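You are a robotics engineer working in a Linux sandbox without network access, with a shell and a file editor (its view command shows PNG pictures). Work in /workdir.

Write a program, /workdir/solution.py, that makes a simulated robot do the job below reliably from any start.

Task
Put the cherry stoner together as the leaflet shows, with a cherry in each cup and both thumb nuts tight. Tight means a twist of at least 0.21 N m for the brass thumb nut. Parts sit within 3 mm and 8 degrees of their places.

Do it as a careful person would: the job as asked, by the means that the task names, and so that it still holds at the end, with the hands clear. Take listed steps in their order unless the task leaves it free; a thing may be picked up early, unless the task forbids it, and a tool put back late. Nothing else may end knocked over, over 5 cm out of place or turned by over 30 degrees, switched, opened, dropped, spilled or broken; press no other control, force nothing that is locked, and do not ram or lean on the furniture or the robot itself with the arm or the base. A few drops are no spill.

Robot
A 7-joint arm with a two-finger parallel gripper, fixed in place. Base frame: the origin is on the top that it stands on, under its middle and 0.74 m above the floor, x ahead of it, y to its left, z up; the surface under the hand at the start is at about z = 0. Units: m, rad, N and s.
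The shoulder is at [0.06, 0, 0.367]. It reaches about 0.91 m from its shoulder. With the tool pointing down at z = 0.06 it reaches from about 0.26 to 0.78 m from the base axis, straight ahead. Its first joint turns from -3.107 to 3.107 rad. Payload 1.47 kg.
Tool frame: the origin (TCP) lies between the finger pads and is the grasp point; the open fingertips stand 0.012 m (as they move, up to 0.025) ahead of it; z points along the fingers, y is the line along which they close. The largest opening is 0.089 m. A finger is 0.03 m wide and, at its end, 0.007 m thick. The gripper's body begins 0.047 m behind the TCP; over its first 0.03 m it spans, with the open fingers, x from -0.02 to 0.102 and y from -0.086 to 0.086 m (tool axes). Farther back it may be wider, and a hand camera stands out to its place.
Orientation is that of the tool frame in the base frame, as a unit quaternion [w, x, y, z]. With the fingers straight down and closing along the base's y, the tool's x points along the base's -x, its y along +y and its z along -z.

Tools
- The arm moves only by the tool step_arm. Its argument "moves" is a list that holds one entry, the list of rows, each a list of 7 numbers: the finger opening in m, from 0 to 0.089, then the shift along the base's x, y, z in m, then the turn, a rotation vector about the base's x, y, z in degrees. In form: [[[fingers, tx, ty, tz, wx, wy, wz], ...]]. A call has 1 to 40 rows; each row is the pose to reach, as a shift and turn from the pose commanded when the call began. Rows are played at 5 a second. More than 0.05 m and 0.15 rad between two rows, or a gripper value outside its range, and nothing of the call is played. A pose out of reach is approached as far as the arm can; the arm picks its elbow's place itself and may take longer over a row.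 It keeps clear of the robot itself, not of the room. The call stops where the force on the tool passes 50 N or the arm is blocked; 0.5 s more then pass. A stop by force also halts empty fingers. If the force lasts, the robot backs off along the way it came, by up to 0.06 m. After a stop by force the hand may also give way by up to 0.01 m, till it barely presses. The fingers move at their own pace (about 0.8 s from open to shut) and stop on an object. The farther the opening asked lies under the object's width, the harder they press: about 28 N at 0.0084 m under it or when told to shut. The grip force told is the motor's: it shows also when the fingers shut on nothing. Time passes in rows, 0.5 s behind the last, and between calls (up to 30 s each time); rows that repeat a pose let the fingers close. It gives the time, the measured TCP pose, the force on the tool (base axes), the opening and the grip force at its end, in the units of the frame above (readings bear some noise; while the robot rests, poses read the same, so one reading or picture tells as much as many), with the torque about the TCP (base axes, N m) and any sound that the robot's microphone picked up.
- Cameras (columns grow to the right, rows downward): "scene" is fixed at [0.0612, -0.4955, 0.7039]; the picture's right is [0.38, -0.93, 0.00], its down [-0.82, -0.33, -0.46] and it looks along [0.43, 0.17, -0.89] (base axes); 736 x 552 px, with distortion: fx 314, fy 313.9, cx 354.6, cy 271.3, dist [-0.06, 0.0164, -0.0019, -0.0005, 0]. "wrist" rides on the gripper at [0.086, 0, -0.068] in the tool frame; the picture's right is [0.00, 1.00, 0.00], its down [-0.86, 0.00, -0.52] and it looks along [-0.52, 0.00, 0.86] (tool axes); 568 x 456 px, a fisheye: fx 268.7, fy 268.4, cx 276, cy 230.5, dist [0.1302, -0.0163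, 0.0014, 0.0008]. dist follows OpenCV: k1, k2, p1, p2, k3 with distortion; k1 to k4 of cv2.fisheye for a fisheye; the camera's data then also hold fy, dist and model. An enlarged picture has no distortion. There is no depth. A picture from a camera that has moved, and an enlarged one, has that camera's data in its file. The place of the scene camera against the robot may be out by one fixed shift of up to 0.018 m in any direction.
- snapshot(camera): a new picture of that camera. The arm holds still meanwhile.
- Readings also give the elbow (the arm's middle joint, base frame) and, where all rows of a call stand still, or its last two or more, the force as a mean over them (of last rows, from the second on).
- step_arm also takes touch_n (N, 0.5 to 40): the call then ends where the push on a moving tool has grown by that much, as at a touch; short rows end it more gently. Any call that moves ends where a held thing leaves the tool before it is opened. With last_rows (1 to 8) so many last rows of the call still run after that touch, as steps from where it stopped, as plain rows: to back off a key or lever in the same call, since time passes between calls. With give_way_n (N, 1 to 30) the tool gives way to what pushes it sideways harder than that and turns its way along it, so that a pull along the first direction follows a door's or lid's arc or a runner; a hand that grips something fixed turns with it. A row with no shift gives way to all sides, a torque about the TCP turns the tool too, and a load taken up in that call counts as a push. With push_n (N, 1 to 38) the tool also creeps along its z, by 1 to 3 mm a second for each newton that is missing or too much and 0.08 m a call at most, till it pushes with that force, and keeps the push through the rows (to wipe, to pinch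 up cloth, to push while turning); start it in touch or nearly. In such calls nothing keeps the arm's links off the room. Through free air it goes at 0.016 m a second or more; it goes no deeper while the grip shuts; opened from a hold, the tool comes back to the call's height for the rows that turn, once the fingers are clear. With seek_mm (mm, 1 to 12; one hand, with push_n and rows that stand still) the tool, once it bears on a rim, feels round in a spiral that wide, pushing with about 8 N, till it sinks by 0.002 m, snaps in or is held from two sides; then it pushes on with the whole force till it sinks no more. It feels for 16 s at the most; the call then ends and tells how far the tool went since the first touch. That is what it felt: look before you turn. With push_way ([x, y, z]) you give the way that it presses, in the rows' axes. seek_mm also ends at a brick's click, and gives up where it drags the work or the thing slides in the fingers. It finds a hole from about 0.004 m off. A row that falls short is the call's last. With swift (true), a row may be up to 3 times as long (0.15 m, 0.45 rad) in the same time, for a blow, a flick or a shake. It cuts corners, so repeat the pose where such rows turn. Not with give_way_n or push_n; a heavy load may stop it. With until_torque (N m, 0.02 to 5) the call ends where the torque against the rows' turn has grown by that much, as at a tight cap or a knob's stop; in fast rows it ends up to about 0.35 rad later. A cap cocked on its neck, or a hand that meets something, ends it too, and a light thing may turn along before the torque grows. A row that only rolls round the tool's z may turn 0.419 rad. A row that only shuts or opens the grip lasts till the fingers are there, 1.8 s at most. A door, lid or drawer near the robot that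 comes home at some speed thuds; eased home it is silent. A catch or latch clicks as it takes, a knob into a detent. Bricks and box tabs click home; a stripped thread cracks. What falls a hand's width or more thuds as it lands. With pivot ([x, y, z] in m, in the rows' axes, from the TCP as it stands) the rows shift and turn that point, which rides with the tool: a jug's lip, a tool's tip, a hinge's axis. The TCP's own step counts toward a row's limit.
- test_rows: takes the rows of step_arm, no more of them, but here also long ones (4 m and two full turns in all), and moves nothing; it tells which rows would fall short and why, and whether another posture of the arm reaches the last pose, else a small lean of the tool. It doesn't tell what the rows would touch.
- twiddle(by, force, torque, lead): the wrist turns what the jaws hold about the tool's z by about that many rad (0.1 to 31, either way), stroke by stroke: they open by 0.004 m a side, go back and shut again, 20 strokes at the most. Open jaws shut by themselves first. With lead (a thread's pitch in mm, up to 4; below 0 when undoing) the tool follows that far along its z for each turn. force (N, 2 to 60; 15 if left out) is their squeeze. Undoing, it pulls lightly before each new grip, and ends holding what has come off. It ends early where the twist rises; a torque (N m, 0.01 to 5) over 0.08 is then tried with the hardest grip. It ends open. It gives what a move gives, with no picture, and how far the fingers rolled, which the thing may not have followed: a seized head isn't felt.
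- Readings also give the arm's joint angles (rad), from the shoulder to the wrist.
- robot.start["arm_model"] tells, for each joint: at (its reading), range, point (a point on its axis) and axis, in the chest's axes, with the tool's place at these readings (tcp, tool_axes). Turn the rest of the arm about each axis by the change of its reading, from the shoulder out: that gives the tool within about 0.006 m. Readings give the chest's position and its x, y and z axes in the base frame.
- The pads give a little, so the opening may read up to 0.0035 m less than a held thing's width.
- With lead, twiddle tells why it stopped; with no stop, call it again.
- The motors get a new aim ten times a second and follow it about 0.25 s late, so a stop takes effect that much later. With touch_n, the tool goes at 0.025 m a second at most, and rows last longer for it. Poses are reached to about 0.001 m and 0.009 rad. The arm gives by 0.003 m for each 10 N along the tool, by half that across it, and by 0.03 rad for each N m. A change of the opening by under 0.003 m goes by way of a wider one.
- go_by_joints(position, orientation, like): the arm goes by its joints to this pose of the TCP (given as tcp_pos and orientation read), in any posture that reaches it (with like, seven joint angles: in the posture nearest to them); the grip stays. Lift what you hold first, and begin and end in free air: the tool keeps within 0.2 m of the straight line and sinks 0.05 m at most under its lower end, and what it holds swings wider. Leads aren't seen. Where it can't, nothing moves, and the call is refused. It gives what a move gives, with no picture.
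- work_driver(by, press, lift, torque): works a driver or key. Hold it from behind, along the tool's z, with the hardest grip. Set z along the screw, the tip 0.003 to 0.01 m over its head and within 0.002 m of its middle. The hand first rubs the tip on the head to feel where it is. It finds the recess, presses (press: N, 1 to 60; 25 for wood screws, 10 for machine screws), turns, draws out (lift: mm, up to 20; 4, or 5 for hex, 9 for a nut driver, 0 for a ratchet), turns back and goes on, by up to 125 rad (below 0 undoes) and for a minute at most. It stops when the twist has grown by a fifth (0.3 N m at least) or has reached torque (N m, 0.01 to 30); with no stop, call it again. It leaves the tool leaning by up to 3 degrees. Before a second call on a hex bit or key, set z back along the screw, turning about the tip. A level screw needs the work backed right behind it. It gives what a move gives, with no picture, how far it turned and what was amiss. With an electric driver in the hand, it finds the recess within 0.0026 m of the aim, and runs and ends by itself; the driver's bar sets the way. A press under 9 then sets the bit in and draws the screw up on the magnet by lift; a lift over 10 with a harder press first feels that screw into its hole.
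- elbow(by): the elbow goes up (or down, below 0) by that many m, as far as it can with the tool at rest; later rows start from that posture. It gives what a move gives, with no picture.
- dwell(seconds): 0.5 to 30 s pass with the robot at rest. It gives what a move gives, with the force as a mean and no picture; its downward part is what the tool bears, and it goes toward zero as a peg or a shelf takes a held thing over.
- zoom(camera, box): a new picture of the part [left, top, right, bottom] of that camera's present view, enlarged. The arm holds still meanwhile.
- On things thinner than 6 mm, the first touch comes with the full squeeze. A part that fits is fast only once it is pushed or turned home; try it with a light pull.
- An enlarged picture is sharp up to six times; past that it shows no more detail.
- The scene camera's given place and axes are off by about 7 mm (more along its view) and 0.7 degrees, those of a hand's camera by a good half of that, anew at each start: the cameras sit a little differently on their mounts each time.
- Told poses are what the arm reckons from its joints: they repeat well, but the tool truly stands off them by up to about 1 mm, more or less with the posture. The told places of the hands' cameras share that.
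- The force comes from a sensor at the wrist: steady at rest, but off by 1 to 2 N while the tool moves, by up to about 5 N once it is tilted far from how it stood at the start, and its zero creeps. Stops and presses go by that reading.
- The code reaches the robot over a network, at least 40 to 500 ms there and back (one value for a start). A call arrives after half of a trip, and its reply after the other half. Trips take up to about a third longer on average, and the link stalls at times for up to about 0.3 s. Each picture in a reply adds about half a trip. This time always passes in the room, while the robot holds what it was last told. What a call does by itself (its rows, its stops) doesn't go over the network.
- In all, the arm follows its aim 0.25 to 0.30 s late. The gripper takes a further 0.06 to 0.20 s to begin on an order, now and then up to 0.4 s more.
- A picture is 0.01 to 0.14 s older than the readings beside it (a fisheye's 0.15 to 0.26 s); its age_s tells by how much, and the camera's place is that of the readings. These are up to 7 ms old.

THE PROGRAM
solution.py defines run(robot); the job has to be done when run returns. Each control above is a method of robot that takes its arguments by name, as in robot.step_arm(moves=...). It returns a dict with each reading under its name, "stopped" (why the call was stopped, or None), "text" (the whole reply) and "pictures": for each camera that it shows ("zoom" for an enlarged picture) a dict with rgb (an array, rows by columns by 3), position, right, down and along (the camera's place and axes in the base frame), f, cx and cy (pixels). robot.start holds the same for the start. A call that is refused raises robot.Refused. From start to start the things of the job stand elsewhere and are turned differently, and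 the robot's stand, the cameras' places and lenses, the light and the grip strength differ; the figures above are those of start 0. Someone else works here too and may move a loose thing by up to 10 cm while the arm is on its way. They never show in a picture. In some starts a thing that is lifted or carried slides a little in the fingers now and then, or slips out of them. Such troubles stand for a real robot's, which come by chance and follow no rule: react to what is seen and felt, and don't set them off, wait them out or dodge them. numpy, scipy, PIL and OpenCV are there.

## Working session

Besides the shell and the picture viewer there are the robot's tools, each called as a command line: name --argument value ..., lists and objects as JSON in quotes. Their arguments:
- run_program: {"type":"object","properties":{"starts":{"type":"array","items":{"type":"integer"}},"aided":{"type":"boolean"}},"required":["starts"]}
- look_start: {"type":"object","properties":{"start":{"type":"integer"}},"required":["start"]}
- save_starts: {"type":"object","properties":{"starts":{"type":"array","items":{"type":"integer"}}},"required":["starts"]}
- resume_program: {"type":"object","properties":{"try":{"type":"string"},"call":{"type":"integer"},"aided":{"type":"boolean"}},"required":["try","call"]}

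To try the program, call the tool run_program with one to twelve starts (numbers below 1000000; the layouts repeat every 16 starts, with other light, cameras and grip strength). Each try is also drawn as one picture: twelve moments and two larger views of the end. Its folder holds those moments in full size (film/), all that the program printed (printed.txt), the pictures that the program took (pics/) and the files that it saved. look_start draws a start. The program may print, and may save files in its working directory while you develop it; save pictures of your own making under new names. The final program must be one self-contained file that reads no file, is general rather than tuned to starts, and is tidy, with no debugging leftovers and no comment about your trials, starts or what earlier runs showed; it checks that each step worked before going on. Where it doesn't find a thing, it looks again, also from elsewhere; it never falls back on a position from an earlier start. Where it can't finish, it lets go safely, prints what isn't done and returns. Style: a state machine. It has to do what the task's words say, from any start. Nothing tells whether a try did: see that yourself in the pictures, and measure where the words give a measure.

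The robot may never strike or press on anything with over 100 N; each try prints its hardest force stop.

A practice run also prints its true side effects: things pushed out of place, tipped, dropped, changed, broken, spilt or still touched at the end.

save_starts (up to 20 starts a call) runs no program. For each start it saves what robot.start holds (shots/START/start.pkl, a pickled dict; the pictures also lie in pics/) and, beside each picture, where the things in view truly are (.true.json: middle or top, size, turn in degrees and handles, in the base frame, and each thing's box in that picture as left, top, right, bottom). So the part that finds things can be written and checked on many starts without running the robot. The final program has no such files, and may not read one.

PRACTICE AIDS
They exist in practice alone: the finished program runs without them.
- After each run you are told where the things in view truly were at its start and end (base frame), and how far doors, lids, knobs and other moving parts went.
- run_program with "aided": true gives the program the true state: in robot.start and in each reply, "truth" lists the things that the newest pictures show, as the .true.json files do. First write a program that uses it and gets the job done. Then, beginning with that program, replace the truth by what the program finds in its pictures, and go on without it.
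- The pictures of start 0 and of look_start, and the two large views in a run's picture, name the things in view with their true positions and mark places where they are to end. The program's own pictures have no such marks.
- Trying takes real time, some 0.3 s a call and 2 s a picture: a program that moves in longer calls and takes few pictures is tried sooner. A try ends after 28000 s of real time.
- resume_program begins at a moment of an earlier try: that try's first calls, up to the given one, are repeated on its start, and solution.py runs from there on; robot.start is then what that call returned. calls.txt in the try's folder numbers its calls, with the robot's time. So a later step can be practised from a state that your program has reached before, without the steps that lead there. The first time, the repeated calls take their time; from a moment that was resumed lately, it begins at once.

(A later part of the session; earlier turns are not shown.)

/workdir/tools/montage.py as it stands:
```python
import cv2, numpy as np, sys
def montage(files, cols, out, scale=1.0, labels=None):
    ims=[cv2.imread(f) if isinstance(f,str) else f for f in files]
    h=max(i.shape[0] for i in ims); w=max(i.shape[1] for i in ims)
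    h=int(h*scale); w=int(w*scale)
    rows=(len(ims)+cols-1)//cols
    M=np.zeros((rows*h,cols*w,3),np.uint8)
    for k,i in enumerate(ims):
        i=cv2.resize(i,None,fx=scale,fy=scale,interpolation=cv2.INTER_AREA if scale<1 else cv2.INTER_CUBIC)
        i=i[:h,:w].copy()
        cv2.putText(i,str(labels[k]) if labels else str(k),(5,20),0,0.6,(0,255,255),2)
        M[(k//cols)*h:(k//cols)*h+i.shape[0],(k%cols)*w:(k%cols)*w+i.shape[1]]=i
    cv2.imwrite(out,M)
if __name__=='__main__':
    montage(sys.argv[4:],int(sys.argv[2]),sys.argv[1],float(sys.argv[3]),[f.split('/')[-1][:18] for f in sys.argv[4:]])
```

```bash
cd /workdir && cat src/g_machine.py src/y_debug.py; cat tools/off.py tools/lg.sh tools/vv.py
```

```text
# ---------------------------------------------------------------- the job

class Slot:
    """A part's place on the base (mm), and how the part goes in."""

    def __init__(self, kind, place, hover, release=0.0, short=2.5):
        self.kind, self.place, self.filled = kind, pose(np.array(place) * MM), None
        self.hover, self.release, self.short = hover * MM, release * MM, short * MM


def leaflet_steps():
    posts = [POST_X * side for side in SIDES]
    return [Slot("tub", (0, 0, 10), hover=18), Slot("plate", (0, 0, 46), hover=104),
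            *(Slot("cherry", (x, y, 62.5), hover=24, release=4.5) for x, y in CUPS),
            Slot("guard", (0, 0, 52), hover=28, short=3.5),
            *(Slot("spring", (x, 0, 94.7), hover=80, short=12) for x in posts),
            Slot("head", (0, 0, 83.5), hover=30, short=12),
            *(Slot("nut", (x, 0, 135), hover=14, release=8, short=3) for x in posts)]


TWIST, THREAD_PITCH_MM = 0.3, 1.25
CHERRY_OPENINGS = np.array([20.3, 18.3, 16.8]) * MM
MOST_SETBACKS = 30


class Assembly:
    """The state machine. Each state is a method that returns the next state; a Setback leads to recover."""

    def __init__(self, robot):
        self.arm = Arm(robot)
        self.scene, self.slots = Scene(self.arm), leaflet_steps()
        self.thing = self.slot = self.grip = self.held = self.target = None
        self.setbacks = self.surveys = 0
        self.trouble = None

    def run(self):
        state = self.find_base
        while state:
            DEBUG.log('>', state.__name__, self.thing and self.thing.kind, self.slot is not None)  #D
            try:
                state = state()
            except (Setback, self.arm.robot.Refused) as trouble:
                DEBUG.log('SETBACK', state.__name__, self.thing and self.thing.kind, str(trouble)[:160], self.arm.tool[:3, 3])  #D
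                self.setbacks, self.trouble = self.setbacks + 1, trouble
                state = self.recover if self.setbacks < MOST_SETBACKS and self.scene.base else self.give_up

    # ---- getting to know the table

    def find_base(self):
        arm, scene, ahead = self.arm, self.scene, bearing_of(self.arm.tool[:3, 3])
        for bearing in ahead + np.array([0, 0.6, -0.6, 1.2, -1.2]):
            middle, views = around(0.47, bearing, 0), []
            for side in SIDES:
                scene.move_to(aimed(middle, bearing, 0.05, 0.5) @ pose((0, 0.06 * side, 0)))
                views.append(arm.picture((106, 0, 446, 340)))
            arm.camera.table_colour = np.median([view.image.reshape(-1, 3) for view in views], (0, 1))
            for merit, frame in candidates(Chart(views, middle, 0.4), "base")[:3]:
                base = Thing("base", frame)
                if merit > 0.4 and settle(base, views, (), 6 * MM) > LEAST_SHARE["base"]:
                    scene.base = base
                    scene.fixed.append(base)
                    return self.calibrate
        raise Setback("the stoner's base was not found")

    def calibrate(self):
        """Sees the base from several sides, which gives both its place and the camera's seat on the hand."""
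        arm, base, views = self.arm, self.scene.base, []
        base.frame = flat(*base.position[:2], 0, yaw_of(base.frame))
        for turn, slant, reach in ((-1.4, 0.35, 0.36), (-1.4, -0.1, 0.26), (0, 0.35, 0.3), (0, -0.15, 0.26),
                                   (1.4, -0.1, 0.26), (1.4, 0.35, 0.36), (0.4, 0, 0.45)):
            self.scene.move_to(aimed(base.position + 0.04 * UP, bearing_of(base.position) + turn, slant, reach))
            views.append(arm.picture_of(base.cloud, 0.015))
        spread = (0.01, 0.01, 0.2 * MM, 0, 0, 0.05)
        share = fit_edges(base, views, spread, reaches=(16, 12, 8, 6, 4, 3, 2, 2), calibrate=True)
        DEBUG.log('base', share, base.position, np.degrees(yaw_of(base.frame)), arm.camera.error * 1000)  #D
        if share < LEAST_SHARE["base"]:
            raise Setback("the base could not be measured")
        return self.survey

    def survey(self):
        self.scene.survey(wide=self.surveys % 2 == 1)
        self.surveys += 1
        return self.choose

    # ---- one part after the other

    def frame_of(self, slot):
        return self.scene.base.frame @ slot.place

    def crowds_base(self, thing):
        beyond = np.abs(apply(inverse(self.scene.base.frame), thing.cloud)[:, :2]) - self.scene.base.shape.boxes[0][1, :2]
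        return np.linalg.norm(np.maximum(beyond, 0), axis=1).min() < (0.028 if thing.kind in ("nut", "spring") else 0.004)

    def choose(self):
        scene, slot = self.scene, next((slot for slot in self.slots if not slot.filled), None)
        if slot is None:
            return self.inspect
        self.arm.straighten()
        at_hand = [thing for thing in scene.loose if thing.kind == slot.kind]
        if not at_hand or (self.surveys == 1 and any(map(scene.missing, PARTS))):
            self.trouble = f"no {slot.kind} was found"
            return self.survey if self.surveys < 5 else self.give_up
        goal = self.frame_of(slot)
        wanted = min(at_hand, key=lambda thing: thing.setbacks + distance(thing.frame, goal) - self.crowds_base(thing))
        in_the_way = [thing for thing in scene.loose
                      if thing is not wanted and thing.times_set_aside < 2 and self.crowds_base(thing)]
        in_the_way.sort(key=lambda thing: thing.setbacks - thing.cloud[:, 2].max())
        self.thing, self.slot = (in_the_way[0], None) if in_the_way else (wanted, slot)
        return self.locate

    def locate(self):
        scene, thing = self.scene, self.thing
        if scene.refit(thing, scene.look_at(thing.cloud), 2.5 * MM) >= LEAST_SHARE[thing.kind] and scene.fits_in(thing):
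            scene.tidy_clutter()
            return self.plan
        scene.loose.remove(thing)
        raise Setback(f"the {thing.kind} is not where it was seen")

    def plan(self):
        """Chooses a grip that serves to put the part in its place, else one to set it or a neighbour aside."""
        arm, scene, thing = self.arm, self.scene, self.thing
        room = Room(scene, without=[thing])
        for slot in dict.fromkeys([self.slot, None]):
            for grip in room.best_grips(thing, raised(self.frame_of(slot), slot.release) if slot else None):
                legs = Room(scene).route(arm.tool, backed(grip, 0.06), fingers(thing.kind)[0])
                if arm.can_follow(sum(legs, []) + [grip]):
                    self.grip, self.slot = grip, slot
                    DEBUG.log('  grip', polar(grip), 'gap', room.hand_gap([grip], fingers(thing.kind)[0]), 'slot', slot is not None)  #D
                    return self.reach
                DEBUG.log('  unreachable', polar(grip))  #D
        neighbours = [other for other in scene.others(thing, 0.2) if other in scene.loose and other.times_set_aside < 2]
        for other in sorted(neighbours, key=lambda other: other.gap_to(thing.cloud, 0.2)):
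            if Room(scene, without=[thing, other]).best_grips(thing, most=1):
                self.thing, self.slot = other, None
                other.times_set_aside += 1
                return self.locate
        raise Setback(f"there is no way to grip the {thing.kind}")

    def confirm(self):
        """Looks whether the part still lies as it was measured, and moves the grip along with a small change."""
        thing, before = self.thing, self.thing.frame
        view = self.arm.picture_of(thing.cloud, 0.05)
        spread = (1.5 * MM, 1.5 * MM, 0.1 * MM, 0, 0, 0.02 * (thing.kind in OUTLINES or is_lying(thing)))
        share = fit_edges(thing, [view], spread, self.scene.others(thing), reaches=(7, 5, 3, 2.5))
        DEBUG.log('  confirm', share, (thing.position - before[:3, 3]) * 1000, DEBUG.error(thing))  #D
        if share < 0.7 * LEAST_SHARE[thing.kind] or distance(thing.frame, before) > 3 * MM:
            thing.frame = before
            if thing.setbacks < 3:
                raise Setback(f"the {thing.kind} does not lie as it did")
        self.grip = thing.frame @ inverse(before) @ self.grip

    def reach(self):
        arm = self.arm
        arm.opening = fingers(self.thing.kind)[0]
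        self.scene.move_to(backed(self.grip, 0.06))
        self.confirm()
        arm.steady_at(backed(self.grip, 0.06))
        if not arm.feel_to(self.grip, 4) and distance(arm.tool, self.grip) > 2.5 * MM:
            raise Setback(f"the hand met something on its way to the {self.thing.kind}")
        self.confirm()
        arm.steady_at(self.grip)
        return self.grasp

    def grasp(self):
        arm, thing = self.arm, self.thing
        _, width, squeezed, _ = fingers(thing.kind)
        for opening in CHERRY_OPENINGS if thing.kind == "cherry" else [squeezed]:
            arm.set_fingers(opening)
            if arm.squeeze > 1.5:
                break
        DEBUG.log('  shut', arm.gap * 1000, arm.squeeze)  #D
        if not arm.holds or abs(arm.gap - width) > 4.5 * MM:
            raise Setback(f"the fingers did not close on the {thing.kind}")
        self.held = Held(thing, inverse(arm.tool) @ thing.frame)
        for step in Room(self.scene, self.held).way_out(arm.tool, arm.gap):
            arm.travel(line(arm.tool, step, 0.008))
        self.measure_hold()
        return self.carry

    def measure_hold(self):
        """Finds how the part sits in the fingers; tells how far it has shifted there."""
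        arm, held, thing = self.arm, self.held, self.thing
        if not arm.holds:
            raise Setback(f"the {thing.kind} slipped out")
        view = arm.picture_of(apply(arm.tool @ held.hold, thing.shape.cloud), 0.05)
        thing.frame, before = view.tool @ held.hold, held.hold
        spread = np.array([1.5, 0.6, 2.5, 12, 30, 8] if thing.kind in OUTLINES else [0.6, 0.4, 2, 5, 20, 0]) * MM
        spread[3:] *= thing.kind != "cherry"
        search_edges(thing, [view], spread, axes=view.tool[:3, :3])
        share = fit_edges(thing, [view], spread, axes=view.tool[:3, :3], reaches=(6, 4, 3, 2.5))
        if share > 0.6 * LEAST_SHARE[thing.kind]:
            held.hold = inverse(view.tool) @ thing.frame
        DEBUG.log('  hold', share, (held.hold[:3, 3] - before[:3, 3]) * 1000, np.degrees(turn_of(held.hold @ inverse(before))).round(1), DEBUG.error(thing), arm.gap * 1000, arm.squeeze)  #D
        return float(np.linalg.norm(apply(held.hold, thing.shape.cloud) - apply(before, thing.shape.cloud), axis=1).max())

    def seat(self):
        """The tool's pose when the part is at its target."""
        return self.target @ inverse(self.held.upright)

    def hover(self):
        return raised(self.seat(), self.slot.hover if self.slot else 0.025)

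    def targets(self, room):
        """Where the held part could go, the best first: its slot (if it has one), then free spots on the table."""
        if self.slot:
            for _, target in room.best_placings(self.held, [raised(self.frame_of(self.slot), self.slot.release)], 8):
                yield self.slot, target
        for frame in itertools.islice(room.free_spots(self.thing), 20):
            for _, target in room.best_placings(self.held, [frame], 2):
                yield None, target

    def carry(self):
        arm, room = self.arm, Room(self.scene, self.held)
        for self.slot, self.target in self.targets(room):
            legs = room.route(arm.tool, self.hover(), arm.gap)
            if arm.can_follow(sum(legs, []) + [self.seat()]):
                DEBUG.log('  seat', polar(self.seat()), 'slot', self.slot is not None, 'top', max([0] + [leg[-1][2, 3] for leg in legs]))  #D
                for leg in legs:
                    arm.travel(leg)
                return self.carry if self.measure_hold() > 3 * MM else self.insert
            DEBUG.log('  unreachable', polar(self.seat()))  #D
        raise Setback(f"there is nowhere to put the {self.thing.kind}")

    def lower(self):
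        """Lowers the part till it touches; tells how far it is then from its seat."""
        arm, floor = self.arm, self.seat()[2, 3]
        beyond = 0 if self.slot and self.slot.kind == "cherry" else 2 * MM
        arm.feel_to(raised(arm.tool, floor - beyond - arm.tool[2, 3]), 4)
        DEBUG.log('  lowered', (arm.tool[:3, 3] - self.seat()[:3, 3]) * 1000, arm.reply['force'], arm.reply['torque'], (arm.stopped or '')[:60], arm.gap * 1000)  #D
        if not arm.holds:
            raise Setback(f"the {self.thing.kind} slipped out")
        return arm.tool[2, 3] - floor

    def insert(self):
        arm, allowed = self.arm, self.slot.short if self.slot else 4 * MM
        for attempt in range(3):
            arm.steady_at(self.hover())
            short = self.lower()
            if short > allowed and attempt and self.slot and self.thing.kind != "cherry":
                arm.seek(7)
                DEBUG.log('  seek', (arm.tool[:3, 3] - self.seat()[:3, 3]) * 1000, (arm.stopped or '')[:90])  #D
                short = self.lower()
            if short <= allowed:
                return self.tighten if self.slot and self.slot.kind == "nut" else self.release
            arm.travel(line(arm.tool, raised(arm.tool, self.hover()[2, 3] - arm.tool[2, 3]), 0.01))
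            self.measure_hold()
        raise Setback(f"the {self.thing.kind} does not go in")

    def tighten(self):
        arm, tight = self.arm, 0
        for _ in range(7):
            arm.note(arm.robot.twiddle(by=25, force=20, torque=TWIST, lead=THREAD_PITCH_MM))
            DEBUG.log('  twiddle', arm.reply.get('fingers rolled'), arm.stopped, (arm.tool[:3, 3] - self.seat()[:3, 3]) * 1000, np.array(arm.joints))  #D
            tight = tight + 1 if "torque" in (arm.stopped or "") else 0
            if tight == 2:
                break
        self.thing.tight = tight == 2
        return self.release

    def release(self):
        arm, scene, thing = self.arm, self.scene, self.thing
        arm.set_fingers(fingers(thing.kind)[3])
        thing.frame, self.held = raised(self.target, -self.slot.release if self.slot else 0), None
        arm.travel(line(arm.tool, raised(arm.tool, 0.03), 0.008))
        if self.slot:
            return self.check
        thing.times_set_aside += 1
        return self.choose

    def sits(self, thing, slot, views):
        """Whether the pictures show the part in its slot."""
        share, goal = self.scene.refit(thing, views, 1.5 * MM), self.frame_of(slot)
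        lean = 0 if thing.kind == "cherry" else np.arccos(min(1, abs(thing.frame[2, 2])))
        turn = abs(wrap(2 * (yaw_of(thing.frame) - yaw_of(goal)))) / 2 if thing.kind in OUTLINES else 0
        DEBUG.log('  sits', thing.kind, (thing.position - goal[:3, 3]) * 1000, np.degrees(lean), np.degrees(turn))  #D
        return (share >= 0.75 * LEAST_SHARE[thing.kind] and max(lean, turn) < 0.11
                and distance(thing.frame, goal) < (4.5 if thing.kind == "cherry" else 2.8) * MM)

    def check(self):
        scene, thing = self.scene, self.thing
        if not self.sits(thing, self.slot, scene.look_at(thing.cloud)) or (thing.kind == "nut" and not thing.tight):
            raise Setback(f"the {thing.kind} does not sit right")
        scene.loose.remove(thing)
        scene.placed.append(thing)
        self.slot.filled, thing.frame = thing, self.frame_of(self.slot)
        return self.choose

    # ---- setbacks and the end

    def recover(self):
        """Gets the hand clear, and looks again for the part if it is no longer where it was."""
        arm, scene, thing = self.arm, self.scene, self.thing
        if thing is None:
            return self.calibrate if not self.surveys else self.choose
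        thing.setbacks += 1
        if self.held and arm.holds:
            self.slot = None
            return self.carry
        if self.held:
            thing.frame, self.held = arm.tool @ self.held.hold, None
            scene.loose.remove(thing)
        arm.set_fingers(max(arm.opening, fingers(thing.kind)[0]))
        if arm.tool[2, 3] < 0.2:
            arm.travel(line(arm.tool, backed(arm.tool, 0.05), 0.01))
        if thing not in scene.loose + scene.placed:
            scene.search_near(thing.position)
        return self.choose

    def inspect(self):
        views = self.scene.look_at(self.scene.base.cloud)
        astray = [slot.kind for slot in self.slots[-3:] if not self.sits(slot.filled, slot, views)]
        print("Not sure of: " + ", ".join(astray) if astray else "The stoner is put together and both nuts are tight.")
        return None

    def give_up(self):
        """Puts down what is held, draws the hand back and tells what is left."""
        arm = self.arm
        with contextlib.suppress(Setback, arm.robot.Refused):
            if self.held and arm.holds:
                arm.feel_to(raised(arm.tool, -arm.tool[2, 3]), 3)
                arm.set_fingers(fingers(self.thing.kind)[3])
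            arm.travel(line(arm.tool, raised(arm.tool, max(0.02, 0.25 - arm.tool[2, 3])), 0.02))
        print(f"Stopped, since {self.trouble}. Not done:", ", ".join(slot.kind for slot in self.slots if not slot.filled))
        return None


def run(robot):
    pickle.dump(dict(robot.start), open('start.pkl', 'wb'))  #D
    Assembly(robot).run()
class Debug:  #D
    def __init__(self): self.n, self.truth, self.t, self.file = 0, {}, 0, None  #D
    def picture(self, view, reply, arm):  #D
        view.n = self.n; self.n += 1; self.t = arm.reply['t']  #D
        os.makedirs('views', exist_ok=True)  #D
        p = {k: v for k, v in reply['pictures']['zoom'].items() if k != 'rgb'}  #D
        pickle.dump(dict(p=p, tcp=view.tool[:3, 3], gap=arm.gap, truth=reply.get('truth'), t=self.t, error=arm.camera.error, colour=arm.camera.table_colour, joints=arm.joints), open(f'views/{view.n:03d}.pkl', 'wb'))  #D
        self.last_truth = reply.get('truth') or []  #D
    def log(self, *a):  #D
        self.file = self.file or open('log.txt', 'w')  #D
        print(f'[{self.t:.0f}s v{self.n - 1}]', *[np.round(x, 4).tolist() if isinstance(x, (np.ndarray, float)) else x for x in a], file=self.file, flush=True)  #D
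DEBUG = Debug()  #D
NAMES = {'white stone tub': 'tub', 'white cup plate': 'plate', 'ripe cherry': 'cherry', 'clear splash guard': 'guard', 'red punch head': 'head', 'coil spring': 'spring', 'brass thumb nut': 'nut', 'shallow cherry dish': 'dish', 'peg board': 'board'}  #D
def _error(thing):  #D
    c = apply(thing.frame, thing.shape.bounds.mean(0) * (0, 0, 1)) + (thing.kind == 'head') * thing.frame[:3, 2] * 0.001  #D
    T = [t for t in getattr(DEBUG, 'last_truth', []) if NAMES.get(t['name']) == thing.kind]  #D
    if not T: return ''  #D
    t = min(T, key=lambda t: np.linalg.norm(t['centre'] - c))  #D
    return f"ERR{np.round((c - t['centre']) * 1e3, 1).tolist()} lean {np.degrees(lean_of(thing.frame)):.1f}/{t.get('tilt')}" + (f" yaw {(np.degrees(yaw_of(thing.frame)) - t['yaw'] + 90) % 180 - 90:.1f}" if thing.kind in OUTLINES else '')  #D
DEBUG.error = _error  #D
import sys,glob,json,pickle,cv2,numpy as np
sys.path.insert(0,'/workdir/tools')
from montage import montage
def load(*parts):
    g={}
    exec(compile(''.join(open(f).read() for p in parts for f in sorted(glob.glob(f'/workdir/src/{p}*.py'))),'sol','exec'),g); return g
def pic(f):
    j=json.load(open(f.replace('.png','.json'))); j['rgb']=cv2.imread(f)[...,::-1].copy(); return j
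SURV=sorted(glob.glob('/workdir/runs/00[78]_start*'))
def truth(d):
    T=pickle.load(open(d+'/truth.pkl','rb')); return T
def start_of(n): return pickle.load(open(f'/workdir/shots/{n%16}/start.pkl','rb'))
def overlay(view,things,others=(),sc=1):
    im=cv2.resize(view.rgb[...,::-1],None,fx=sc,fy=sc,interpolation=cv2.INTER_CUBIC).copy()
    for t in things:
        p,n=view.outline(t,others)
        for u in view.project(p@t.frame[:3,:3].T+t.frame[:3,3]): cv2.circle(im,tuple(np.round(((u+0.5)*sc-0.5)*4).astype(int)),4,(0,255,0),-1,shift=2)
    return im
def old_views(g,d,cam,opening=0.089):
    """Views of a run that logged no TCP: the shift is taken from the start picture."""
    w=json.load(open(d+'/pics/000_wrist.json')); ax=g['picture_axes']
    n=int(d.split('start')[-1]); s=start_of(n); R=lambda p: ax(p)@cam.mount[:3,:3].T
    shift=np.array(s['pictures']['wrist']['position'])-s['tcp_pos']-R(s['pictures']['wrist'])@cam.PLACE if n<16 else 0
    P=[pic(f) for f in sorted(glob.glob(d+'/pics/*zoom.png'))]
    return [g['View'](p,cam,np.array(p['position'])-shift-R(p)@cam.PLACE,opening) for p in P]
NAMES={'white stone tub':'tub','white cup plate':'plate','ripe cherry':'cherry','clear splash guard':'guard','red punch head':'head','coil spring':'spring','brass thumb nut':'nut','shallow cherry dish':'dish','peg board':'board','stoner leaflet':'leaflet'}
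def survey(G,d):
    cam=G['Camera'](start_of(int(d[-2:]))); V=old_views(G,d,cam)
    cam.table_colour=np.median(np.concatenate([v.image[::4,::4].reshape(-1,3) for v in V]),0)
    ch=G['Chart'](V,(0.4,0),0.75); b=G['Thing']('base',G['candidates'](ch,'base')[0][1])
    G['search_edges'](b,V,[.004,.004,0,0,0,.04]); s=G['fit_edges'](b,V,[.01,.01,.0005,0,0,.05],reaches=(8,6,4,3,2,2,1.5),calibrate=True)
    return cam,V,b,s,ch
import os
def new_views(G,d,which=None,cam=None):
    cam=cam or G['Camera'](pickle.load(open(d+'/start.pkl','rb')) if os.path.exists(d+'/start.pkl') else start_of(int(d.split('start')[-1])))
    F=sorted(glob.glob(d+'/pics/*zoom.png'),key=lambda f:int(f.split('/')[-1].split('_')[0])); M=sorted(glob.glob(d+'/views/*.pkl')); F=F[len(F)-len(M):] if len(F)>len(M) else F
    V=[];T={}
    for i in (range(len(M)) if which is None else which):
        m=pickle.load(open(M[i],'rb')); p=pic(F[i]); assert abs(p['f']-m['p']['f'])<.2 and abs(p['cx']-m['p']['cx'])<.2
        if which is not None: cam.error,cam.table_colour=m['error'],m['colour']
        v=G['View'](p,cam,m['tcp'],m['gap']); v.n=i; v.meta=m; V.append(v)
        for t in m['truth'] or []: T[t['name'],tuple(t['centre'])]=t
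    return cam,V,list(T.values())
def survey2(G,d):
    cam,V,T=new_views(G,d)
    cam.table_colour=np.median(np.concatenate([v.image[::4,::4].reshape(-1,3) for v in V]),0)
    ch=G['Chart'](V,(0.4,0),0.75); b=G['Thing']('base',G['candidates'](ch,'base')[0][1])
    G['search_edges'](b,V,[.004,.004,0,0,0,.04]); s=G['fit_edges'](b,V,[.01,.01,.0005,0,0,.05],reaches=(8,6,4,3,2,2,1.5),calibrate=True)
    return cam,V,T,b,s,ch
#!/bin/bash
# lg.sh dir regex : compact log lines
grep -E "$2" runs/$1/log.txt | sed -E 's/([0-9]\.[0-9]{3})[0-9]+/\1/g; s/stopped in row [0-9]+: //; s/the force on the tool changed by as much.{0,6}/TOUCH/; s/the twist at the wrist rose to the torque asked for/TIGHT/; s/; the commanded.*//; s/, /,/g; s/  +/ /g' | cut -c1-${3:-170}
"""vv.py dir cols scale n n n : montage of views"""
import sys; sys.path.insert(0,'/workdir/tools')
from off import *
d='runs/'+sys.argv[1]; F=sorted(glob.glob(d+'/pics/*zoom.png'),key=lambda f:int(f.split('/')[-1].split('_')[0])); M=len(glob.glob(d+'/views/*.pkl')); F=F[len(F)-M:] if len(F)>M else F
N=list(map(int,sys.argv[4:])); I=[cv2.imread(F[n]) for n in N]; I=[np.uint8(np.clip(i*(105/np.mean(i)),0,255)) for i in I]
montage(I,int(sys.argv[2]),'viz/a.png',float(sys.argv[3]),N)
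```

```bash
cd /workdir && ls runs/020_start5 runs/020_start5/film | head -40; ls runs | tail -8; tools/lg.sh 020_start5 'grip|shut|hold|seat|lowered|seek|twiddle|sits|SETBACK|fit' 150 | head -130
```

```text
runs/020_start5:
calls.txt
film
film.png
log.txt
pics
printed.txt
solution.py
start.pkl
views

runs/020_start5/film:
00_0s.png
01_57s.png
02_93s.png
03_178s.png
04_250s.png
05_383s.png
06_525s.png
07_758s.png
08_885s.png
09_1093s.png
10_1290s.png
11_1628s.png
019_start36
019_start37
019_start38
019_start39
020_start0
020_start12
020_start2
020_start5
[128s v28] fit tub 0.799 [0.719,-0.179,-0.000] ERR[-0.6,-0.1,-0.8] lean 0.6/0 yaw 0.3
[128s v28] grip [0.644,-0.239,0.037,1.152,-0.010,0.003] gap 0.008 slot True
[142s v30] shut 2.7 21.4
[152s v31] hold 0.955 [0.022,-1.026,-1.500] [0.4,0.7,0.3] ERR[-0.6,0.4,-0.2] lean 0.4/0 yaw -0.2 2.7 20.9
[152s v31] seat [0.421,-0.448,0.046,0.446,-0.018,0.002] slot True top 0.199
[160s v32] hold 0.832 [-0.029,-0.084,-0.247] [0.7,-2.4,0.1] ERR[0.4,1.0,0.0] lean 2.8/1 yaw -0.4 2.7 21.1
[160s v32] seat [0.42,-0.449,0.045,0.448,-0.011,-0.040] slot True top 0.078
[165s v33] hold 0.852 [-0.058,-0.133,-0.265] [0.0,-0.1,0.1] ERR[0.4,0.9,0.7] lean 0.1/3 yaw 0.1 2.7 20.7
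[165s v33] lowered [-0.469,-1.037,8.365] [-0.4,-0.9,1.0] [-0.07,0.05,0.03] TOUCH
[173s v34] hold 0.860 [-0.047,0.016,0.072] [-0.1,-0.1,-0.0] ERR[0.3,1.1,0.6] lean 0.3/3 yaw -0.1 2.7 21.4
[173s v34] lowered [0.549,-0.770,7.693] [-0.6,-0.5,1.5] [-0.11,0.08,-0.01] TOUCH
[173s v34] seek [2.349,2.829,1.293] it sank and bears again,or is held from two sides
[173s v34] lowered [2.349,2.829,1.393] [-0.3,-0.4,0.6] [0.12,0.05,-0.02] TOUCH
[201s v36] fit tub 0.725 [0.440,-0.224,0.009] ERR[-1.0,-0.3,-0.1] lean 0.3/0 yaw -0.1
[201s v36] sits tub [0.254,0.699,-0.132] 0.333 0.064
[209s v38] fit plate 0.820 [0.548,-0.381,0.001] ERR[-0.4,-0.5,1.0] lean 0.2/0 yaw -0.2
[209s v38] grip [0.619,-0.662,0.032,-0.910,-0.002,0.001] gap 0.008 slot True
[223s v40] shut 22.8 24.0
[230s v41] hold 0.906 [0.492,-0.199,0.242] [-0.2,-0.2,0.0] ERR[0.9,-0.7,1.2] lean 0.5/0 yaw -0.3 22.8 24.0
[230s v41] seat [0.440,-0.534,0.078,-1.039,0.000,-0.000] slot True top 0.188
[237s v42] hold 0.906 [-0.115,0.07,0.092] [0.1,0.1,0.1] ERR[0.4,-0.7,0.6] lean 0.2/0 yaw -0.4 22.8 24.0
[237s v42] lowered [-0.349,-0.465,82.535] [-0.1,-0.6,-1.5] [0.08,-0.08,0.0] TOUCH8
[246s v43] hold 0.908 [0.005,0.174,-0.017] [-0.0,0.0,0.1] ERR[-0.0,-0.1,0.8] lean 0.2/0 yaw 0.0 22.8 24.2
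[246s v43] lowered [0.391,0.345,0.753] [-0.4,-0.8,-0.2] [0.15,-0.03,-0.02] TOUCH
[267s v45] fit plate 0.813 [0.439,-0.224,0.047] ERR[-0.5,-0.5,1.0] lean 0.2/0 yaw -0.1
[267s v45] sits plate [-0.438,0.441,0.967] 0.177 0.043
[273s v47] fit cherry 0.625 [0.237,-0.230,0.015] ERR[-0.2,0.2,1.7] lean 0.0/8
[273s v47] grip [0.291,-0.914,0.033,-1.309,0.0,-0.0] gap 0.005 slot True
[288s v49] shut 22.4 3.8
[298s v50] hold 0.863 [-2.674,-0.156,2.526] [0.0,-0.0,0.0] ERR[1.3,0.7,-0.2] lean 0.1/8 22.4 3.9
[298s v50] seat [0.423,-0.620,0.087,0.095,0.0,-0.0] slot True top 0.188
[306s v51] hold 1.0 [-0.144,-0.015,-0.041] [0.0,-0.0,0.0] ERR[-1.6,0.9,-0.8] lean 0.4/8 22.4 3.7
[306s v51] lowered [-0.438,-0.368,0.089] [-0.2,-0.8,-0.6] [0.13,-0.04,0.0] 22.4
[319s v53] fit cherry 0.687 [0.401,-0.245,0.062] ERR[-0.7,0.4,-0.8] lean 0.0/30
[319s v53] sits cherry [-0.541,-0.750,-0.363] 0.0 0.0
[327s v55] fit cherry 0.604 [0.208,-0.273,0.016] ERR[-0.6,0.1,2.1] lean 0.0/8
[327s v55] grip [0.311,-1.074,0.034,-1.047,0.0,-0.0] gap 0.006 slot True
[341s v57] shut 22.8 4.2
[351s v58] hold 0.833 [-2.777,-0.28,1.931] [-0.0,-0.0,-0.0] ERR[0.3,0.9,0.3] lean 0.0/9 22.8 4.1
[351s v58] seat [0.399,-0.532,0.087,1.315,0.0,-0.0] slot True top 0.189
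[362s v59] hold 0.818 [-1.080,-0.112,2.249] [-0.0,0.0,-0.0] ERR[-1.6,-1.4,-1.9] lean 0.5/12 22.4 3.8
[362s v59] lowered [0.153,-0.049,-0.324] [0.0,-0.8,-0.5] [0.12,-0.01,0.0] 22.4
[379s v61] fit cherry 0.75 [0.401,-0.204,0.063] ERR[-0.6,-0.5,0.7] lean 0.0/11
[379s v61] sits cherry [-0.446,0.299,1.166] 0.0 0.0
[387s v63] fit cherry 0.781 [0.192,-0.203,0.014] ERR[-1.1,-0.2,0.0] lean 0.0/8
[387s v63] grip [0.242,-0.991,0.032,-1.047,0.0,-0.0] gap 0.008 slot True
[398s v65] shut 21.6 2.0
[408s v66] hold 0.909 [-1.557,0.219,0.717] [0.0,-0.0,0.0] ERR[0.8,2.2,-0.7] lean 0.2/8 21.6 1.9
[408s v66] seat [0.454,-0.572,0.085,0.046,0.0,-0.0] slot True top 0.186
[417s v67] hold 0.818 [-0.166,0.243,0.599] [-0.0,0.0,-0.0] ERR[-2.2,0.8,-1.4] lean 1.0/7 21.6 1.9
[417s v67] lowered [0.851,-0.022,-0.096] [0.0,-0.7,-0.3] [0.12,0.01,-0.01] 21.6
[433s v69] fit cherry 0.796 [0.44,-0.244,0.061] ERR[-1.0,0.1,-1.2] lean 0.0/23
[433s v69] sits cherry [0.150,0.051,-0.725] 0.0 0.0
[441s v71] fit cherry 0.75 [0.164,-0.249,0.015] ERR[-0.8,-0.8,1.2] lean 0.0/8
[441s v71] grip [0.270,-1.175,0.033,-1.047,0.0,-0.0] gap 0.007 slot True
[456s v73] shut 21.6 2.7
[461s v74] hold 0.818 [-1.653,-0.276,1.089] [-0.0,0.0,-0.0] ERR[0.8,-0.2,0.0] lean 0.1/9 21.6 2.6
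[461s v74] seat [0.432,-0.491,0.086,1.274,0.0,-0.0] slot True top 0.188
[473s v75] hold 0.681 [-1.101,0.067,0.847] [-0.0,0.0,-0.0] ERR[-1.1,-0.1,-0.7] lean 0.3/9 21.6 2.5
[473s v75] lowered [-0.688,-0.004,0.344] [-0.3,-1.0,-0.3] [0.16,-0.05,-0.01] 21.6
[490s v77] fit cherry 0.703 [0.439,-0.204,0.063] ERR[-0.7,0.5,1.2] lean 0.0/8
[490s v77] sits cherry [-0.639,0.435,0.661] 0.0 0.0
[499s v79] fit cherry 0.656 [0.147,-0.177,0.016] ERR[-0.1,0.0,2.1] lean 0.0/8
[499s v79] grip [0.200,-1.100,0.037,0.514,-0.128,0.227] gap 0.003 slot True
[513s v81] shut 20.4 18.2
[513s v81] SETBACK grasp cherry a move was stopped: the held thing left the tool
[513s v81] seat [0.298,-0.193,0.032,-0.070,0.0,-0.0] slot False top 0.112
[528s v82] hold 0.952 [-2.597,-0.132,5.099] [0.0,0.0,0.0] ERR[-2.6,1.1,-2.8] lean 14.8/23 21.2 1.2
[528s v82] seat [0.301,-0.135,0.037,-0.128,0.0,-0.0] slot False top 0.062
[531s v83] hold 0.952 [0.462,-0.073,-0.52] [0.0,0.0,0.0] ERR[-3.0,0.4,-2.1] lean 15.0/23 21.2 1.1
[531s v83] lowered [0.055,-0.376,-2.134] [-0.3,-1.2,-0.3] [0.19,-0.04,0.0] 21.2
[547s v85] fit cherry 0.687 [0.121,-0.224,0.015] ERR[-0.1,-0.4,1.5] lean 0.0/8
[547s v85] grip [0.232,-1.301,0.033,0.785,0.0,-0.0] gap 0.002 slot True
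[562s v87] shut 22.4 3.5
[572s v88] hold 0.772 [-2.737,-0.171,1.902] [-0.0,0.0,-0.0] ERR[-0.7,0.9,0.1] lean 0.3/9 22.4 3.4
[572s v88] seat [0.486,-0.527,0.086,0.525,0.0,-0.0] slot True top 0.142
[581s v89] hold 0.727 [0.271,-0.112,-0.170] [-0.0,0.0,-0.0] ERR[-0.9,0.5,-0.3] lean 0.2/9 22.4 4.0
[581s v89] lowered [0.073,0.172,0.473] [-0.1,-0.9,0.0] [0.15,-0.01,0.0] 22.4
[596s v91] fit cherry 0.812 [0.477,-0.244,0.063] ERR[-0.7,-0.3,0.6] lean 0.0/10
[596s v91] sits cherry [-0.459,0.663,1.037] 0.0 0.0
[606s v93] fit cherry 0.531 [0.360,-0.042,0.008] ERR[-1.1,0.1,-1.1] lean 0.0/8
[606s v93] grip [0.304,-0.141,0.026,0.0,0.0,-0.0] gap 0.008 slot True
[619s v95] shut 20.4 3.3
[628s v96] hold 0.8 [-2.298,-0.238,1.243] [-0.0,0.0,-0.0] ERR[-2.9,0.7,-2.4] lean 0.2/8 20.4 4.1
[628s v96] seat [0.467,-0.453,0.086,0.451,0.0,-0.0] slot True top 0.110
[634s v97] hold 0.631 [-2.550,-0.353,2.636] [0.0,0.0,0.0] ERR[-5.2,0.8,-4.6] lean 0.3/8 20.4 3.9
[634s v97] seat [0.47,-0.452,0.088,0.449,0.0,-0.0] slot True top 0.112
[637s v98] hold 0.578 [0.021,0.017,0.134] [0.0,0.0,0.0] ERR[-5.5,0.7,-4.5] lean 0.3/8 20.4 3.7
[637s v98] lowered [-0.267,-0.136,-0.103] [-0.3,-0.6,-0.4] [0.11,-0.05,0.01] 20.4
[655s v100] fit cherry 0.678 [0.477,-0.203,0.058] ERR[-1.7,0.1,-3.5] lean 0.0/44
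[655s v100] sits cherry [-0.639,1.063,-4.023] 0.0 0.0
[664s v102] fit guard 0.863 [0.751,-0.393,-0.000] ERR[-0.3,0.7,-0.7] lean 0.5/0 yaw -0.0
[664s v102] grip [0.749,-0.494,0.043,0.670,0.252,-0.331] gap 0.008 slot True
[679s v104] shut 2.7 21.6
[689s v105] hold 0.964 [-0.080,-1.050,-1.018] [0.3,0.0,0.2] ERR[-0.5,0.3,0.1] lean 0.4/0 yaw 0.0 2.7 21.0
[689s v105] seat [0.398,-0.476,0.095,0.473,0.189,-0.372] slot True top 0.198
[698s v106] hold 0.878 [-2.773,-1.224,1.771] [-0.1,-3.7,-0.8] ERR[-0.3,1.9,1.1] lean 3.9/4 yaw 0.4 2.7 21.2
[698s v106] seat [0.303,0.053,0.044,-0.070,-0.028,-0.482] slot False top 0.144
[706s v107] hold 0.963 [0.032,1.288,0.955] [-0.1,-0.7,1.0] ERR[0.2,1.0,0.4] lean 0.7/0 yaw -0.2 2.7 20.9
[706s v107] seat [0.301,0.057,0.044,-0.056,-0.029,-0.493] slot False top 0.069
[709s v108] hold 0.962 [-0.005,-0.102,0.049] [0.2,0.0,0.1] ERR[-0.2,0.7,0.5] lean 0.5/0 yaw -0.2 2.7 21.5
[709s v108] lowered [0.562,0.091,0.678] [-0.5,-0.1,0.7] [0.08,0.03,0.02] TOUCH
[726s v110] fit guard 0.801 [0.388,-0.025,-0.000] ERR[-0.8,-0.8,-0.4] lean 0.4/0 yaw -0.1
[726s v110] grip [0.352,-0.195,0.042,0.193,0.038,-0.199] gap 0.008 slot True
[741s v112] shut 2.7 21.0
[750s v113] hold 0.786 [-2.106,-1.127,0.395] [0.8,-3.1,0.5] ERR[-2.1,1.5,-1.4] lean 3.8/0 yaw -0.7 2.7 20.9
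[750s v113] seat [0.479,-0.592,0.098,0.597,0.140,-0.232] slot True top 0.138
[757s v114] hold 0.707 [3.224,0.700,0.906] [1.6,0.2,0.4] ERR[1.0,0.0,-1.6] lean 1.6/4 yaw -0.3 2.7 20.7
[757s v114] seat [0.475,-0.593,0.099,0.601,0.115,-0.245] slot True top 0.127
[760s v115] hold 0.74 [-3.117,-0.302,-1.275] [1.3,-0.2,0.5] ERR[-1.6,-0.3,-1.1] lean 1.3/4 yaw -0.4 2.7 21.0
[760s v115] seat [0.477,-0.587,0.099,0.602,0.098,-0.261] slot True top 0.127
[763s v116] hold 0.773 [3.119,0.944,3.639] [1.4,3.1,-0.1] ERR[1.2,-1.5,-3.6] lean 3.2/6 yaw -0.3 2.7 20.5
[763s v116] seat [0.475,-0.586,0.102,0.593,0.047,-0.231] slot True top 0.142
[768s v117] hold 0.661 [-3.369,-1.337,-2.454] [0.1,-4.5,-0.8] ERR[-2.1,-0.6,-1.6] lean 4.7/6 yaw 0.4 2.7 20.5
[768s v117] seat [0.475,-0.589,0.102,0.586,0.089,-0.297] slot True top 0.130
[770s v118] hold 0.794 [2.381,1.027,2.131] [-3.3,2.1,-0.5] ERR[1.1,0.1,-3.4] lean 3.7/7 yaw 0.5 2.7 21.3
[770s v118] seat [0.476,-0.593,0.100,0.587,0.119,-0.234] slot True top 0.128
[773s v119] hold 0.714 [0.220,-0.168,-3.778] [1.1,-2.4,0.9] ERR[0.7,-0.4,1.0] lean 3.0/3 yaw -0.7 2.7 20.7
[773s v119] seat [0.475,-0.592,0.098,0.600,0.126,-0.279] slot True top 0.126
[776s v120] hold 0.805 [0.979,-0.360,1.570] [2.0,3.3,-0.8] ERR[1.5,-0.5,-1.3] lean 3.6/6 yaw 1.1 2.7 20.5
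[776s v120] seat [0.474,-0.591,0.100,0.578,0.064,-0.250] slot True top 0.128
[779s v121] hold 0.808 [-1.338,-0.070,-0.403] [-1.3,-3.4,0.7] ERR[0.0,-0.4,-0.7] lean 3.7/5 yaw -0.2 2.7 20.8
[779s v121] seat [0.474,-0.592,0.100,0.596,0.116,-0.286] slot True top 0.128
[782s v122] hold 0.614 [-2.023,-0.748,-0.408] [-0.7,-3.2,0.3] ERR[-0.5,0.7,-1.1] lean 3.6/7 yaw -0.9 2.7 21.4
[782s v122] seat [0.475,-0.594,0.101,0.608,0.159,-0.325] slot True top 0.129
[785s v123] hold 0.636 [1.307,-0.964,2.313] [-0.1,3.5,-0.1] ERR[0.3,2.1,-3.0] lean 3.7/9 yaw -0.9 2.7 20.9
[785s v123] seat [0.476,-0.595,0.101,0.605,0.125,-0.273] slot True top 0.129
[788s v124] hold 0.753 [1.045,1.657,-2.612] [0.3,-0.4,0.0] ERR[0.6,0.2,-0.1] lean 0.7/6 yaw 0.1 2.7 20.9
[788s v124] seat [0.475,-0.593,0.099,0.602,0.124,-0.283] slot True top 0.127
[791s v125] hold 0.751 [-1.369,0.119,-2.618] [-0.8,-3.6,-0.3] ERR[-0.4,0.3,2.2] lean 4.2/7 yaw -0.4 2.7 20.7
```

View /workdir/runs/020_start5/film.png

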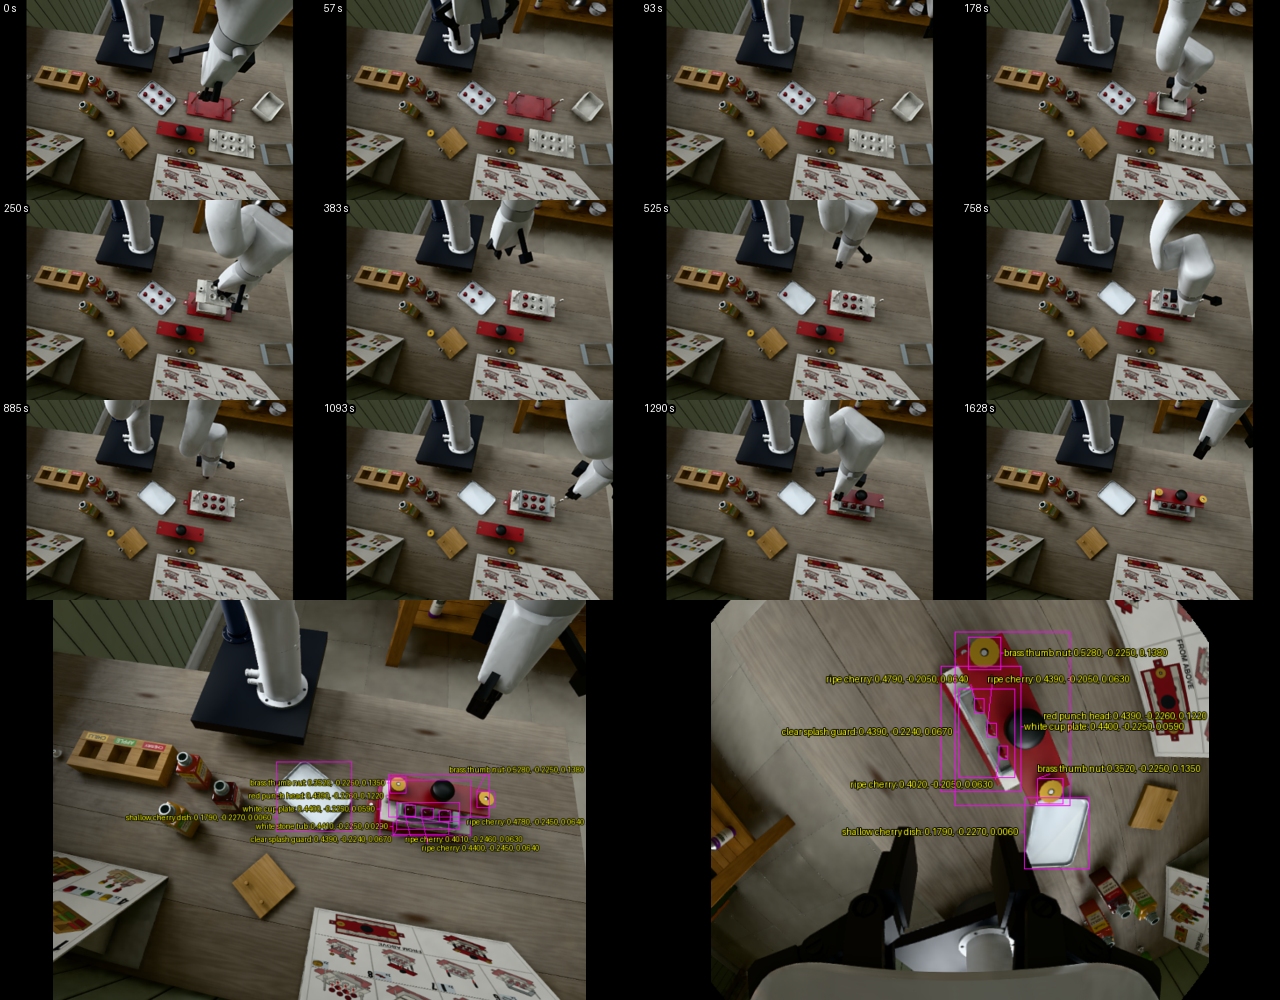

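```bash
cd /workdir && tools/lg.sh 020_start5 'grip|shut|hold|seat|lowered|seek|twiddle|sits|SETBACK|fit' 170 | awk 'NR>130' | grep -v -E "^\[(79|80|81|82)[0-9]s" | head -70; cat runs/020_start5/printed.txt | head
```

```text
[832s v138] hold 0.702 [0.627,1.605,-1.938] [-0.3,-0.6,-0.1] ERR[1.0,-5.9,5.5] lean 0.9/11 yaw -1.3 2.7 21.2
[832s v138] seat [0.346,-0.161,0.045,0.182,-0.102,-0.317] slot False top 0.145
[840s v139] hold 0.685 [0.014,-0.864,0.605] [2.9,2.3,0.8] ERR[1.1,-6.4,5.1] lean 3.5/11 yaw -0.5 2.7 20.6
[840s v139] seat [0.348,-0.156,0.047,0.180,-0.162,-0.287] slot False top 0.072
[843s v140] hold 0.621 [-1.201,0.202,0.671] [1.5,0.0,-0.2] ERR[0.0,-6.5,3.9] lean 1.3/13 yaw 0.4 2.7 21.3
[843s v140] lowered [-0.321,0.320,-1.697] [0.2,-1.1,3.0] [0.25,0.18,0.05] 4.8
[864s v142] fit guard 0.537 [0.385,-0.027,0.000] ERR[-1.2,-12.4,0.1] lean 1.1/0 yaw 0.3
[864s v142] grip [0.351,-0.202,0.042,0.204,0.056,-0.192] gap 0.008 slot True
[879s v144] shut 0.0 19.9
[879s v144] SETBACK grasp guard the fingers did not close on the guard [0.405,-0.068,0.042]
[899s v146] fit guard 0.249 [0.385,-0.017,-0.000] ERR[-37.1,-82.5,-0.1] lean 1.1/0 yaw 0.1
[899s v146] SETBACK locate guard the guard is not where it was seen [0.345,0.053,0.289]
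[920s v152] fit guard 0.800 [0.421,0.064,-0.000] ERR[-1.2,-0.2,-0.2] lean 0.7/0 yaw 0.2
[920s v152] grip [0.376,0.054,0.042,-0.139,-0.017,-0.204] gap 0.008 slot True
[933s v154] shut 2.7 21.2
[942s v155] hold 0.774 [0.865,0.120,2.060] [-0.0,2.6,-0.7] ERR[-1.2,-0.3,0.6] lean 2.2/4 yaw 0.4 2.7 20.9
[942s v155] seat [0.478,-0.593,0.096,0.582,0.1,-0.131] slot True top 0.197
[951s v156] hold 0.736 [-1.406,-0.666,0.154] [0.4,-1.4,0.6] ERR[-1.4,0.8,1.0] lean 1.6/1 yaw 0.4 2.7 21.2
[951s v156] lowered [0.229,0.075,4.239] [-0.5,-0.7,-0.7] [0.09,-0.09,0.01] TOUCH
[960s v157] hold 0.707 [3.615,0.134,5.071] [1.7,3.1,0.1] ERR[0.8,-0.4,-0.6] lean 3.8/6 yaw 0.1 2.7 20.9
[960s v157] lowered [0.266,-0.540,6.116] [-0.9,-0.5,-0.2] [0.11,-0.08,0.0] TOUCH
[960s v157] seek [1.966,1.359,-3.783] it sank and bears again,or is held from two sides
[960s v157] lowered [2.066,1.559,-1.883] [-0.4,-0.8,-0.6] [0.1,-0.07,0.01] 3.2
[983s v159] fit guard 0.864 [0.438,-0.223,0.051] ERR[-1.1,-0.5,-0.4] lean 0.3/0 yaw -0.1
[983s v159] sits guard [-0.953,1.434,-0.400] 0.307 0.018
[992s v161] fit spring 0.730 [0.315,-0.456,0.021] ERR[0.3,0.2,-3.5] lean 0.5/0
[992s v161] grip [0.523,-1.061,0.050,2.618,0.007,0.003] gap 0.007 slot True
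[1006s v163] shut 14.9 14.1
[1014s v164] hold 0.730 [-0.748,-0.337,-0.355] [-0.5,-2.4,-0.0] ERR[-0.3,-1.5,-2.7] lean 2.3/0 14.9 14.3
[1014s v164] seat [0.368,-0.659,0.123,0.116,0.014,-0.040] slot True top 0.220
[1023s v165] hold 0.818 [-0.201,0.466,0.150] [-0.7,0.7,-0.0] ERR[-1.8,1.5,-2.8] lean 0.9/2 14.9 14.5
[1023s v165] lowered [0.439,-0.606,69.221] [-0.7,-0.8,-0.3] [0.14,-0.09,0.0] TOUCH9
[1031s v166] hold 0.875 [-0.588,-0.064,0.509] [0.1,-1.0,-0.0] ERR[-2.7,2.5,-3.2] lean 1.1/2 14.9 14.2
[1031s v166] lowered [0.391,-0.247,68.982] [-0.6,-0.8,0.1] [0.16,-0.08,0.0] TOUCH9
[1031s v166] seek [-1.808,1.752,-3.817] it sank and bears again,or is held from two sides
[1031s v166] lowered [-1.908,1.652,-2.417] [-1.1,-0.7,-0.5] [0.12,-0.15,-0.01] 14.4
[1054s v168] fit spring 0.898 [0.351,-0.224,0.096] ERR[0.1,-0.3,1.1] lean 0.5/0
[1054s v168] sits spring [-0.749,0.412,1.404] 0.544 0.0
[1062s v170] fit spring 0.768 [0.082,-0.496,0.034] ERR[0.1,0.1,-2.4] lean 1.2/0
[1062s v170] grip [0.497,-1.527,0.063,0.001,0.020,0.003] gap 0.008 slot True
[1075s v172] shut 15.6 16.9
[1085s v173] hold 0.961 [0.022,-0.450,-0.368] [0.2,-1.9,-0.0] ERR[0.7,0.6,-2.3] lean 2.5/1 15.6 16.4
[1085s v173] seat [0.517,-0.448,0.122,-0.034,-0.007,-0.032] slot True top 0.218
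[1095s v174] hold 0.92 [-0.893,0.134,0.743] [-0.4,3.0,-0.0] ERR[-1.9,0.4,-3.1] lean 2.9/2 15.6 15.6
[1095s v174] lowered [-0.837,0.452,30.364] [-1.1,-0.3,-0.3] [0.16,-0.03,-0.01] TOUCH
[1106s v175] hold 0.925 [-1.430,-0.014,0.929] [-0.5,-1.9,0.0] ERR[-2.4,1.7,-3.7] lean 1.9/2 15.6 16.6
[1106s v175] lowered [0.183,0.315,69.196] [-0.5,-0.8,-0.4] [0.13,-0.07,-0.01] TOUCH6
[1106s v175] seek [-2.416,1.715,-3.703] it sank and bears again,or is held from two sides
[1106s v175] lowered [-2.316,1.615,-3.103] [-0.2,-0.7,-0.4] [0.12,-0.03,0.0] 15.6
[1131s v177] fit spring 0.876 [0.527,-0.224,0.093] ERR[-0.2,0.4,-1.4] lean 0.8/0
[1131s v177] sits spring [-0.102,0.535,-1.110] 0.776 0.0
[1138s v179] fit head 0.882 [0.309,-0.375,-0.000] ERR[-0.5,-0.2,-0.7] lean 0.2/0 yaw -0.2
[1138s v179] grip [0.450,-0.983,0.048,0.980,-0.002,0.002] gap 0.008 slot True
[1150s v181] shut 58.0 23.4
[1157s v182] hold 0.924 [-0.039,-0.442,0.068] [-0.2,0.3,0.2] ERR[0.2,0.9,-0.8] lean 0.3/0 yaw -0.3 58.0 23.8
[1157s v182] seat [0.442,-0.535,0.132,0.535,0.003,0.004] slot True top 0.173
[1164s v183] hold 0.942 [0.058,-0.016,0.018] [0.1,0.0,-0.1] ERR[0.5,0.4,-0.2] lean 0.2/0 yaw -0.3 58.0 23.4
[1164s v183] lowered [0.056,0.198,1.170] [0.7,-0.4,-3.3] [0.1,-0.06,-0.02] TOUCH0
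[1182s v185] fit head 0.788 [0.438,-0.225,0.083] ERR[-0.3,-0.4,0.3] lean 0.3/0 yaw -0.1
[1182s v185] sits head [-1.028,-0.278,0.285] 0.319 0.005
[1190s v187] fit nut 0.754 [0.372,-0.444,0.008] ERR[-0.6,0.4,0.1] lean 4.5/0
[1190s v187] grip [0.544,-0.960,0.027,2.358,0.052,0.058] gap 0.008 slot True
[1205s v189] shut 29.1 24.0
[1215s v190] hold 0.866 [-1.288,0.509,-0.419] [-0.1,-2.9,-0.0] ERR[-0.5,1.4,0.5] lean 1.5/1 29.1 23.9
[1215s v190] seat [0.368,-0.657,0.162,-0.034,-0.000,-0.048] slot True top 0.182
[1224s v191] hold 0.888 [-0.119,0.081,-0.074] [-0.0,-1.4,0.0] ERR[0.4,0.0,1.1] lean 1.5/1 29.1 23.7
[1224s v191] lowered [0.761,-0.567,0.360] [-0.2,-0.8,-0.5] [0.12,-0.1,0.0] TOUCH1
[1224s v191] twiddle 18.326 None [0.061,0.332,-5.239] [-0.524,-0.028,-0.131,2.665,-0.035,0.445,2.688]
[1224s v191] twiddle 15.708 None [-0.638,0.732,-8.639] [-0.419,-0.014,-0.234,2.66,-0.047,0.447,2.707]
[1224s v191] twiddle 6.754 TIGHT [0.061,0.532,-9.039] [-0.351,-0.016,-0.305,2.667,-0.021,0.431,-0.545]
Not sure of: nut
```

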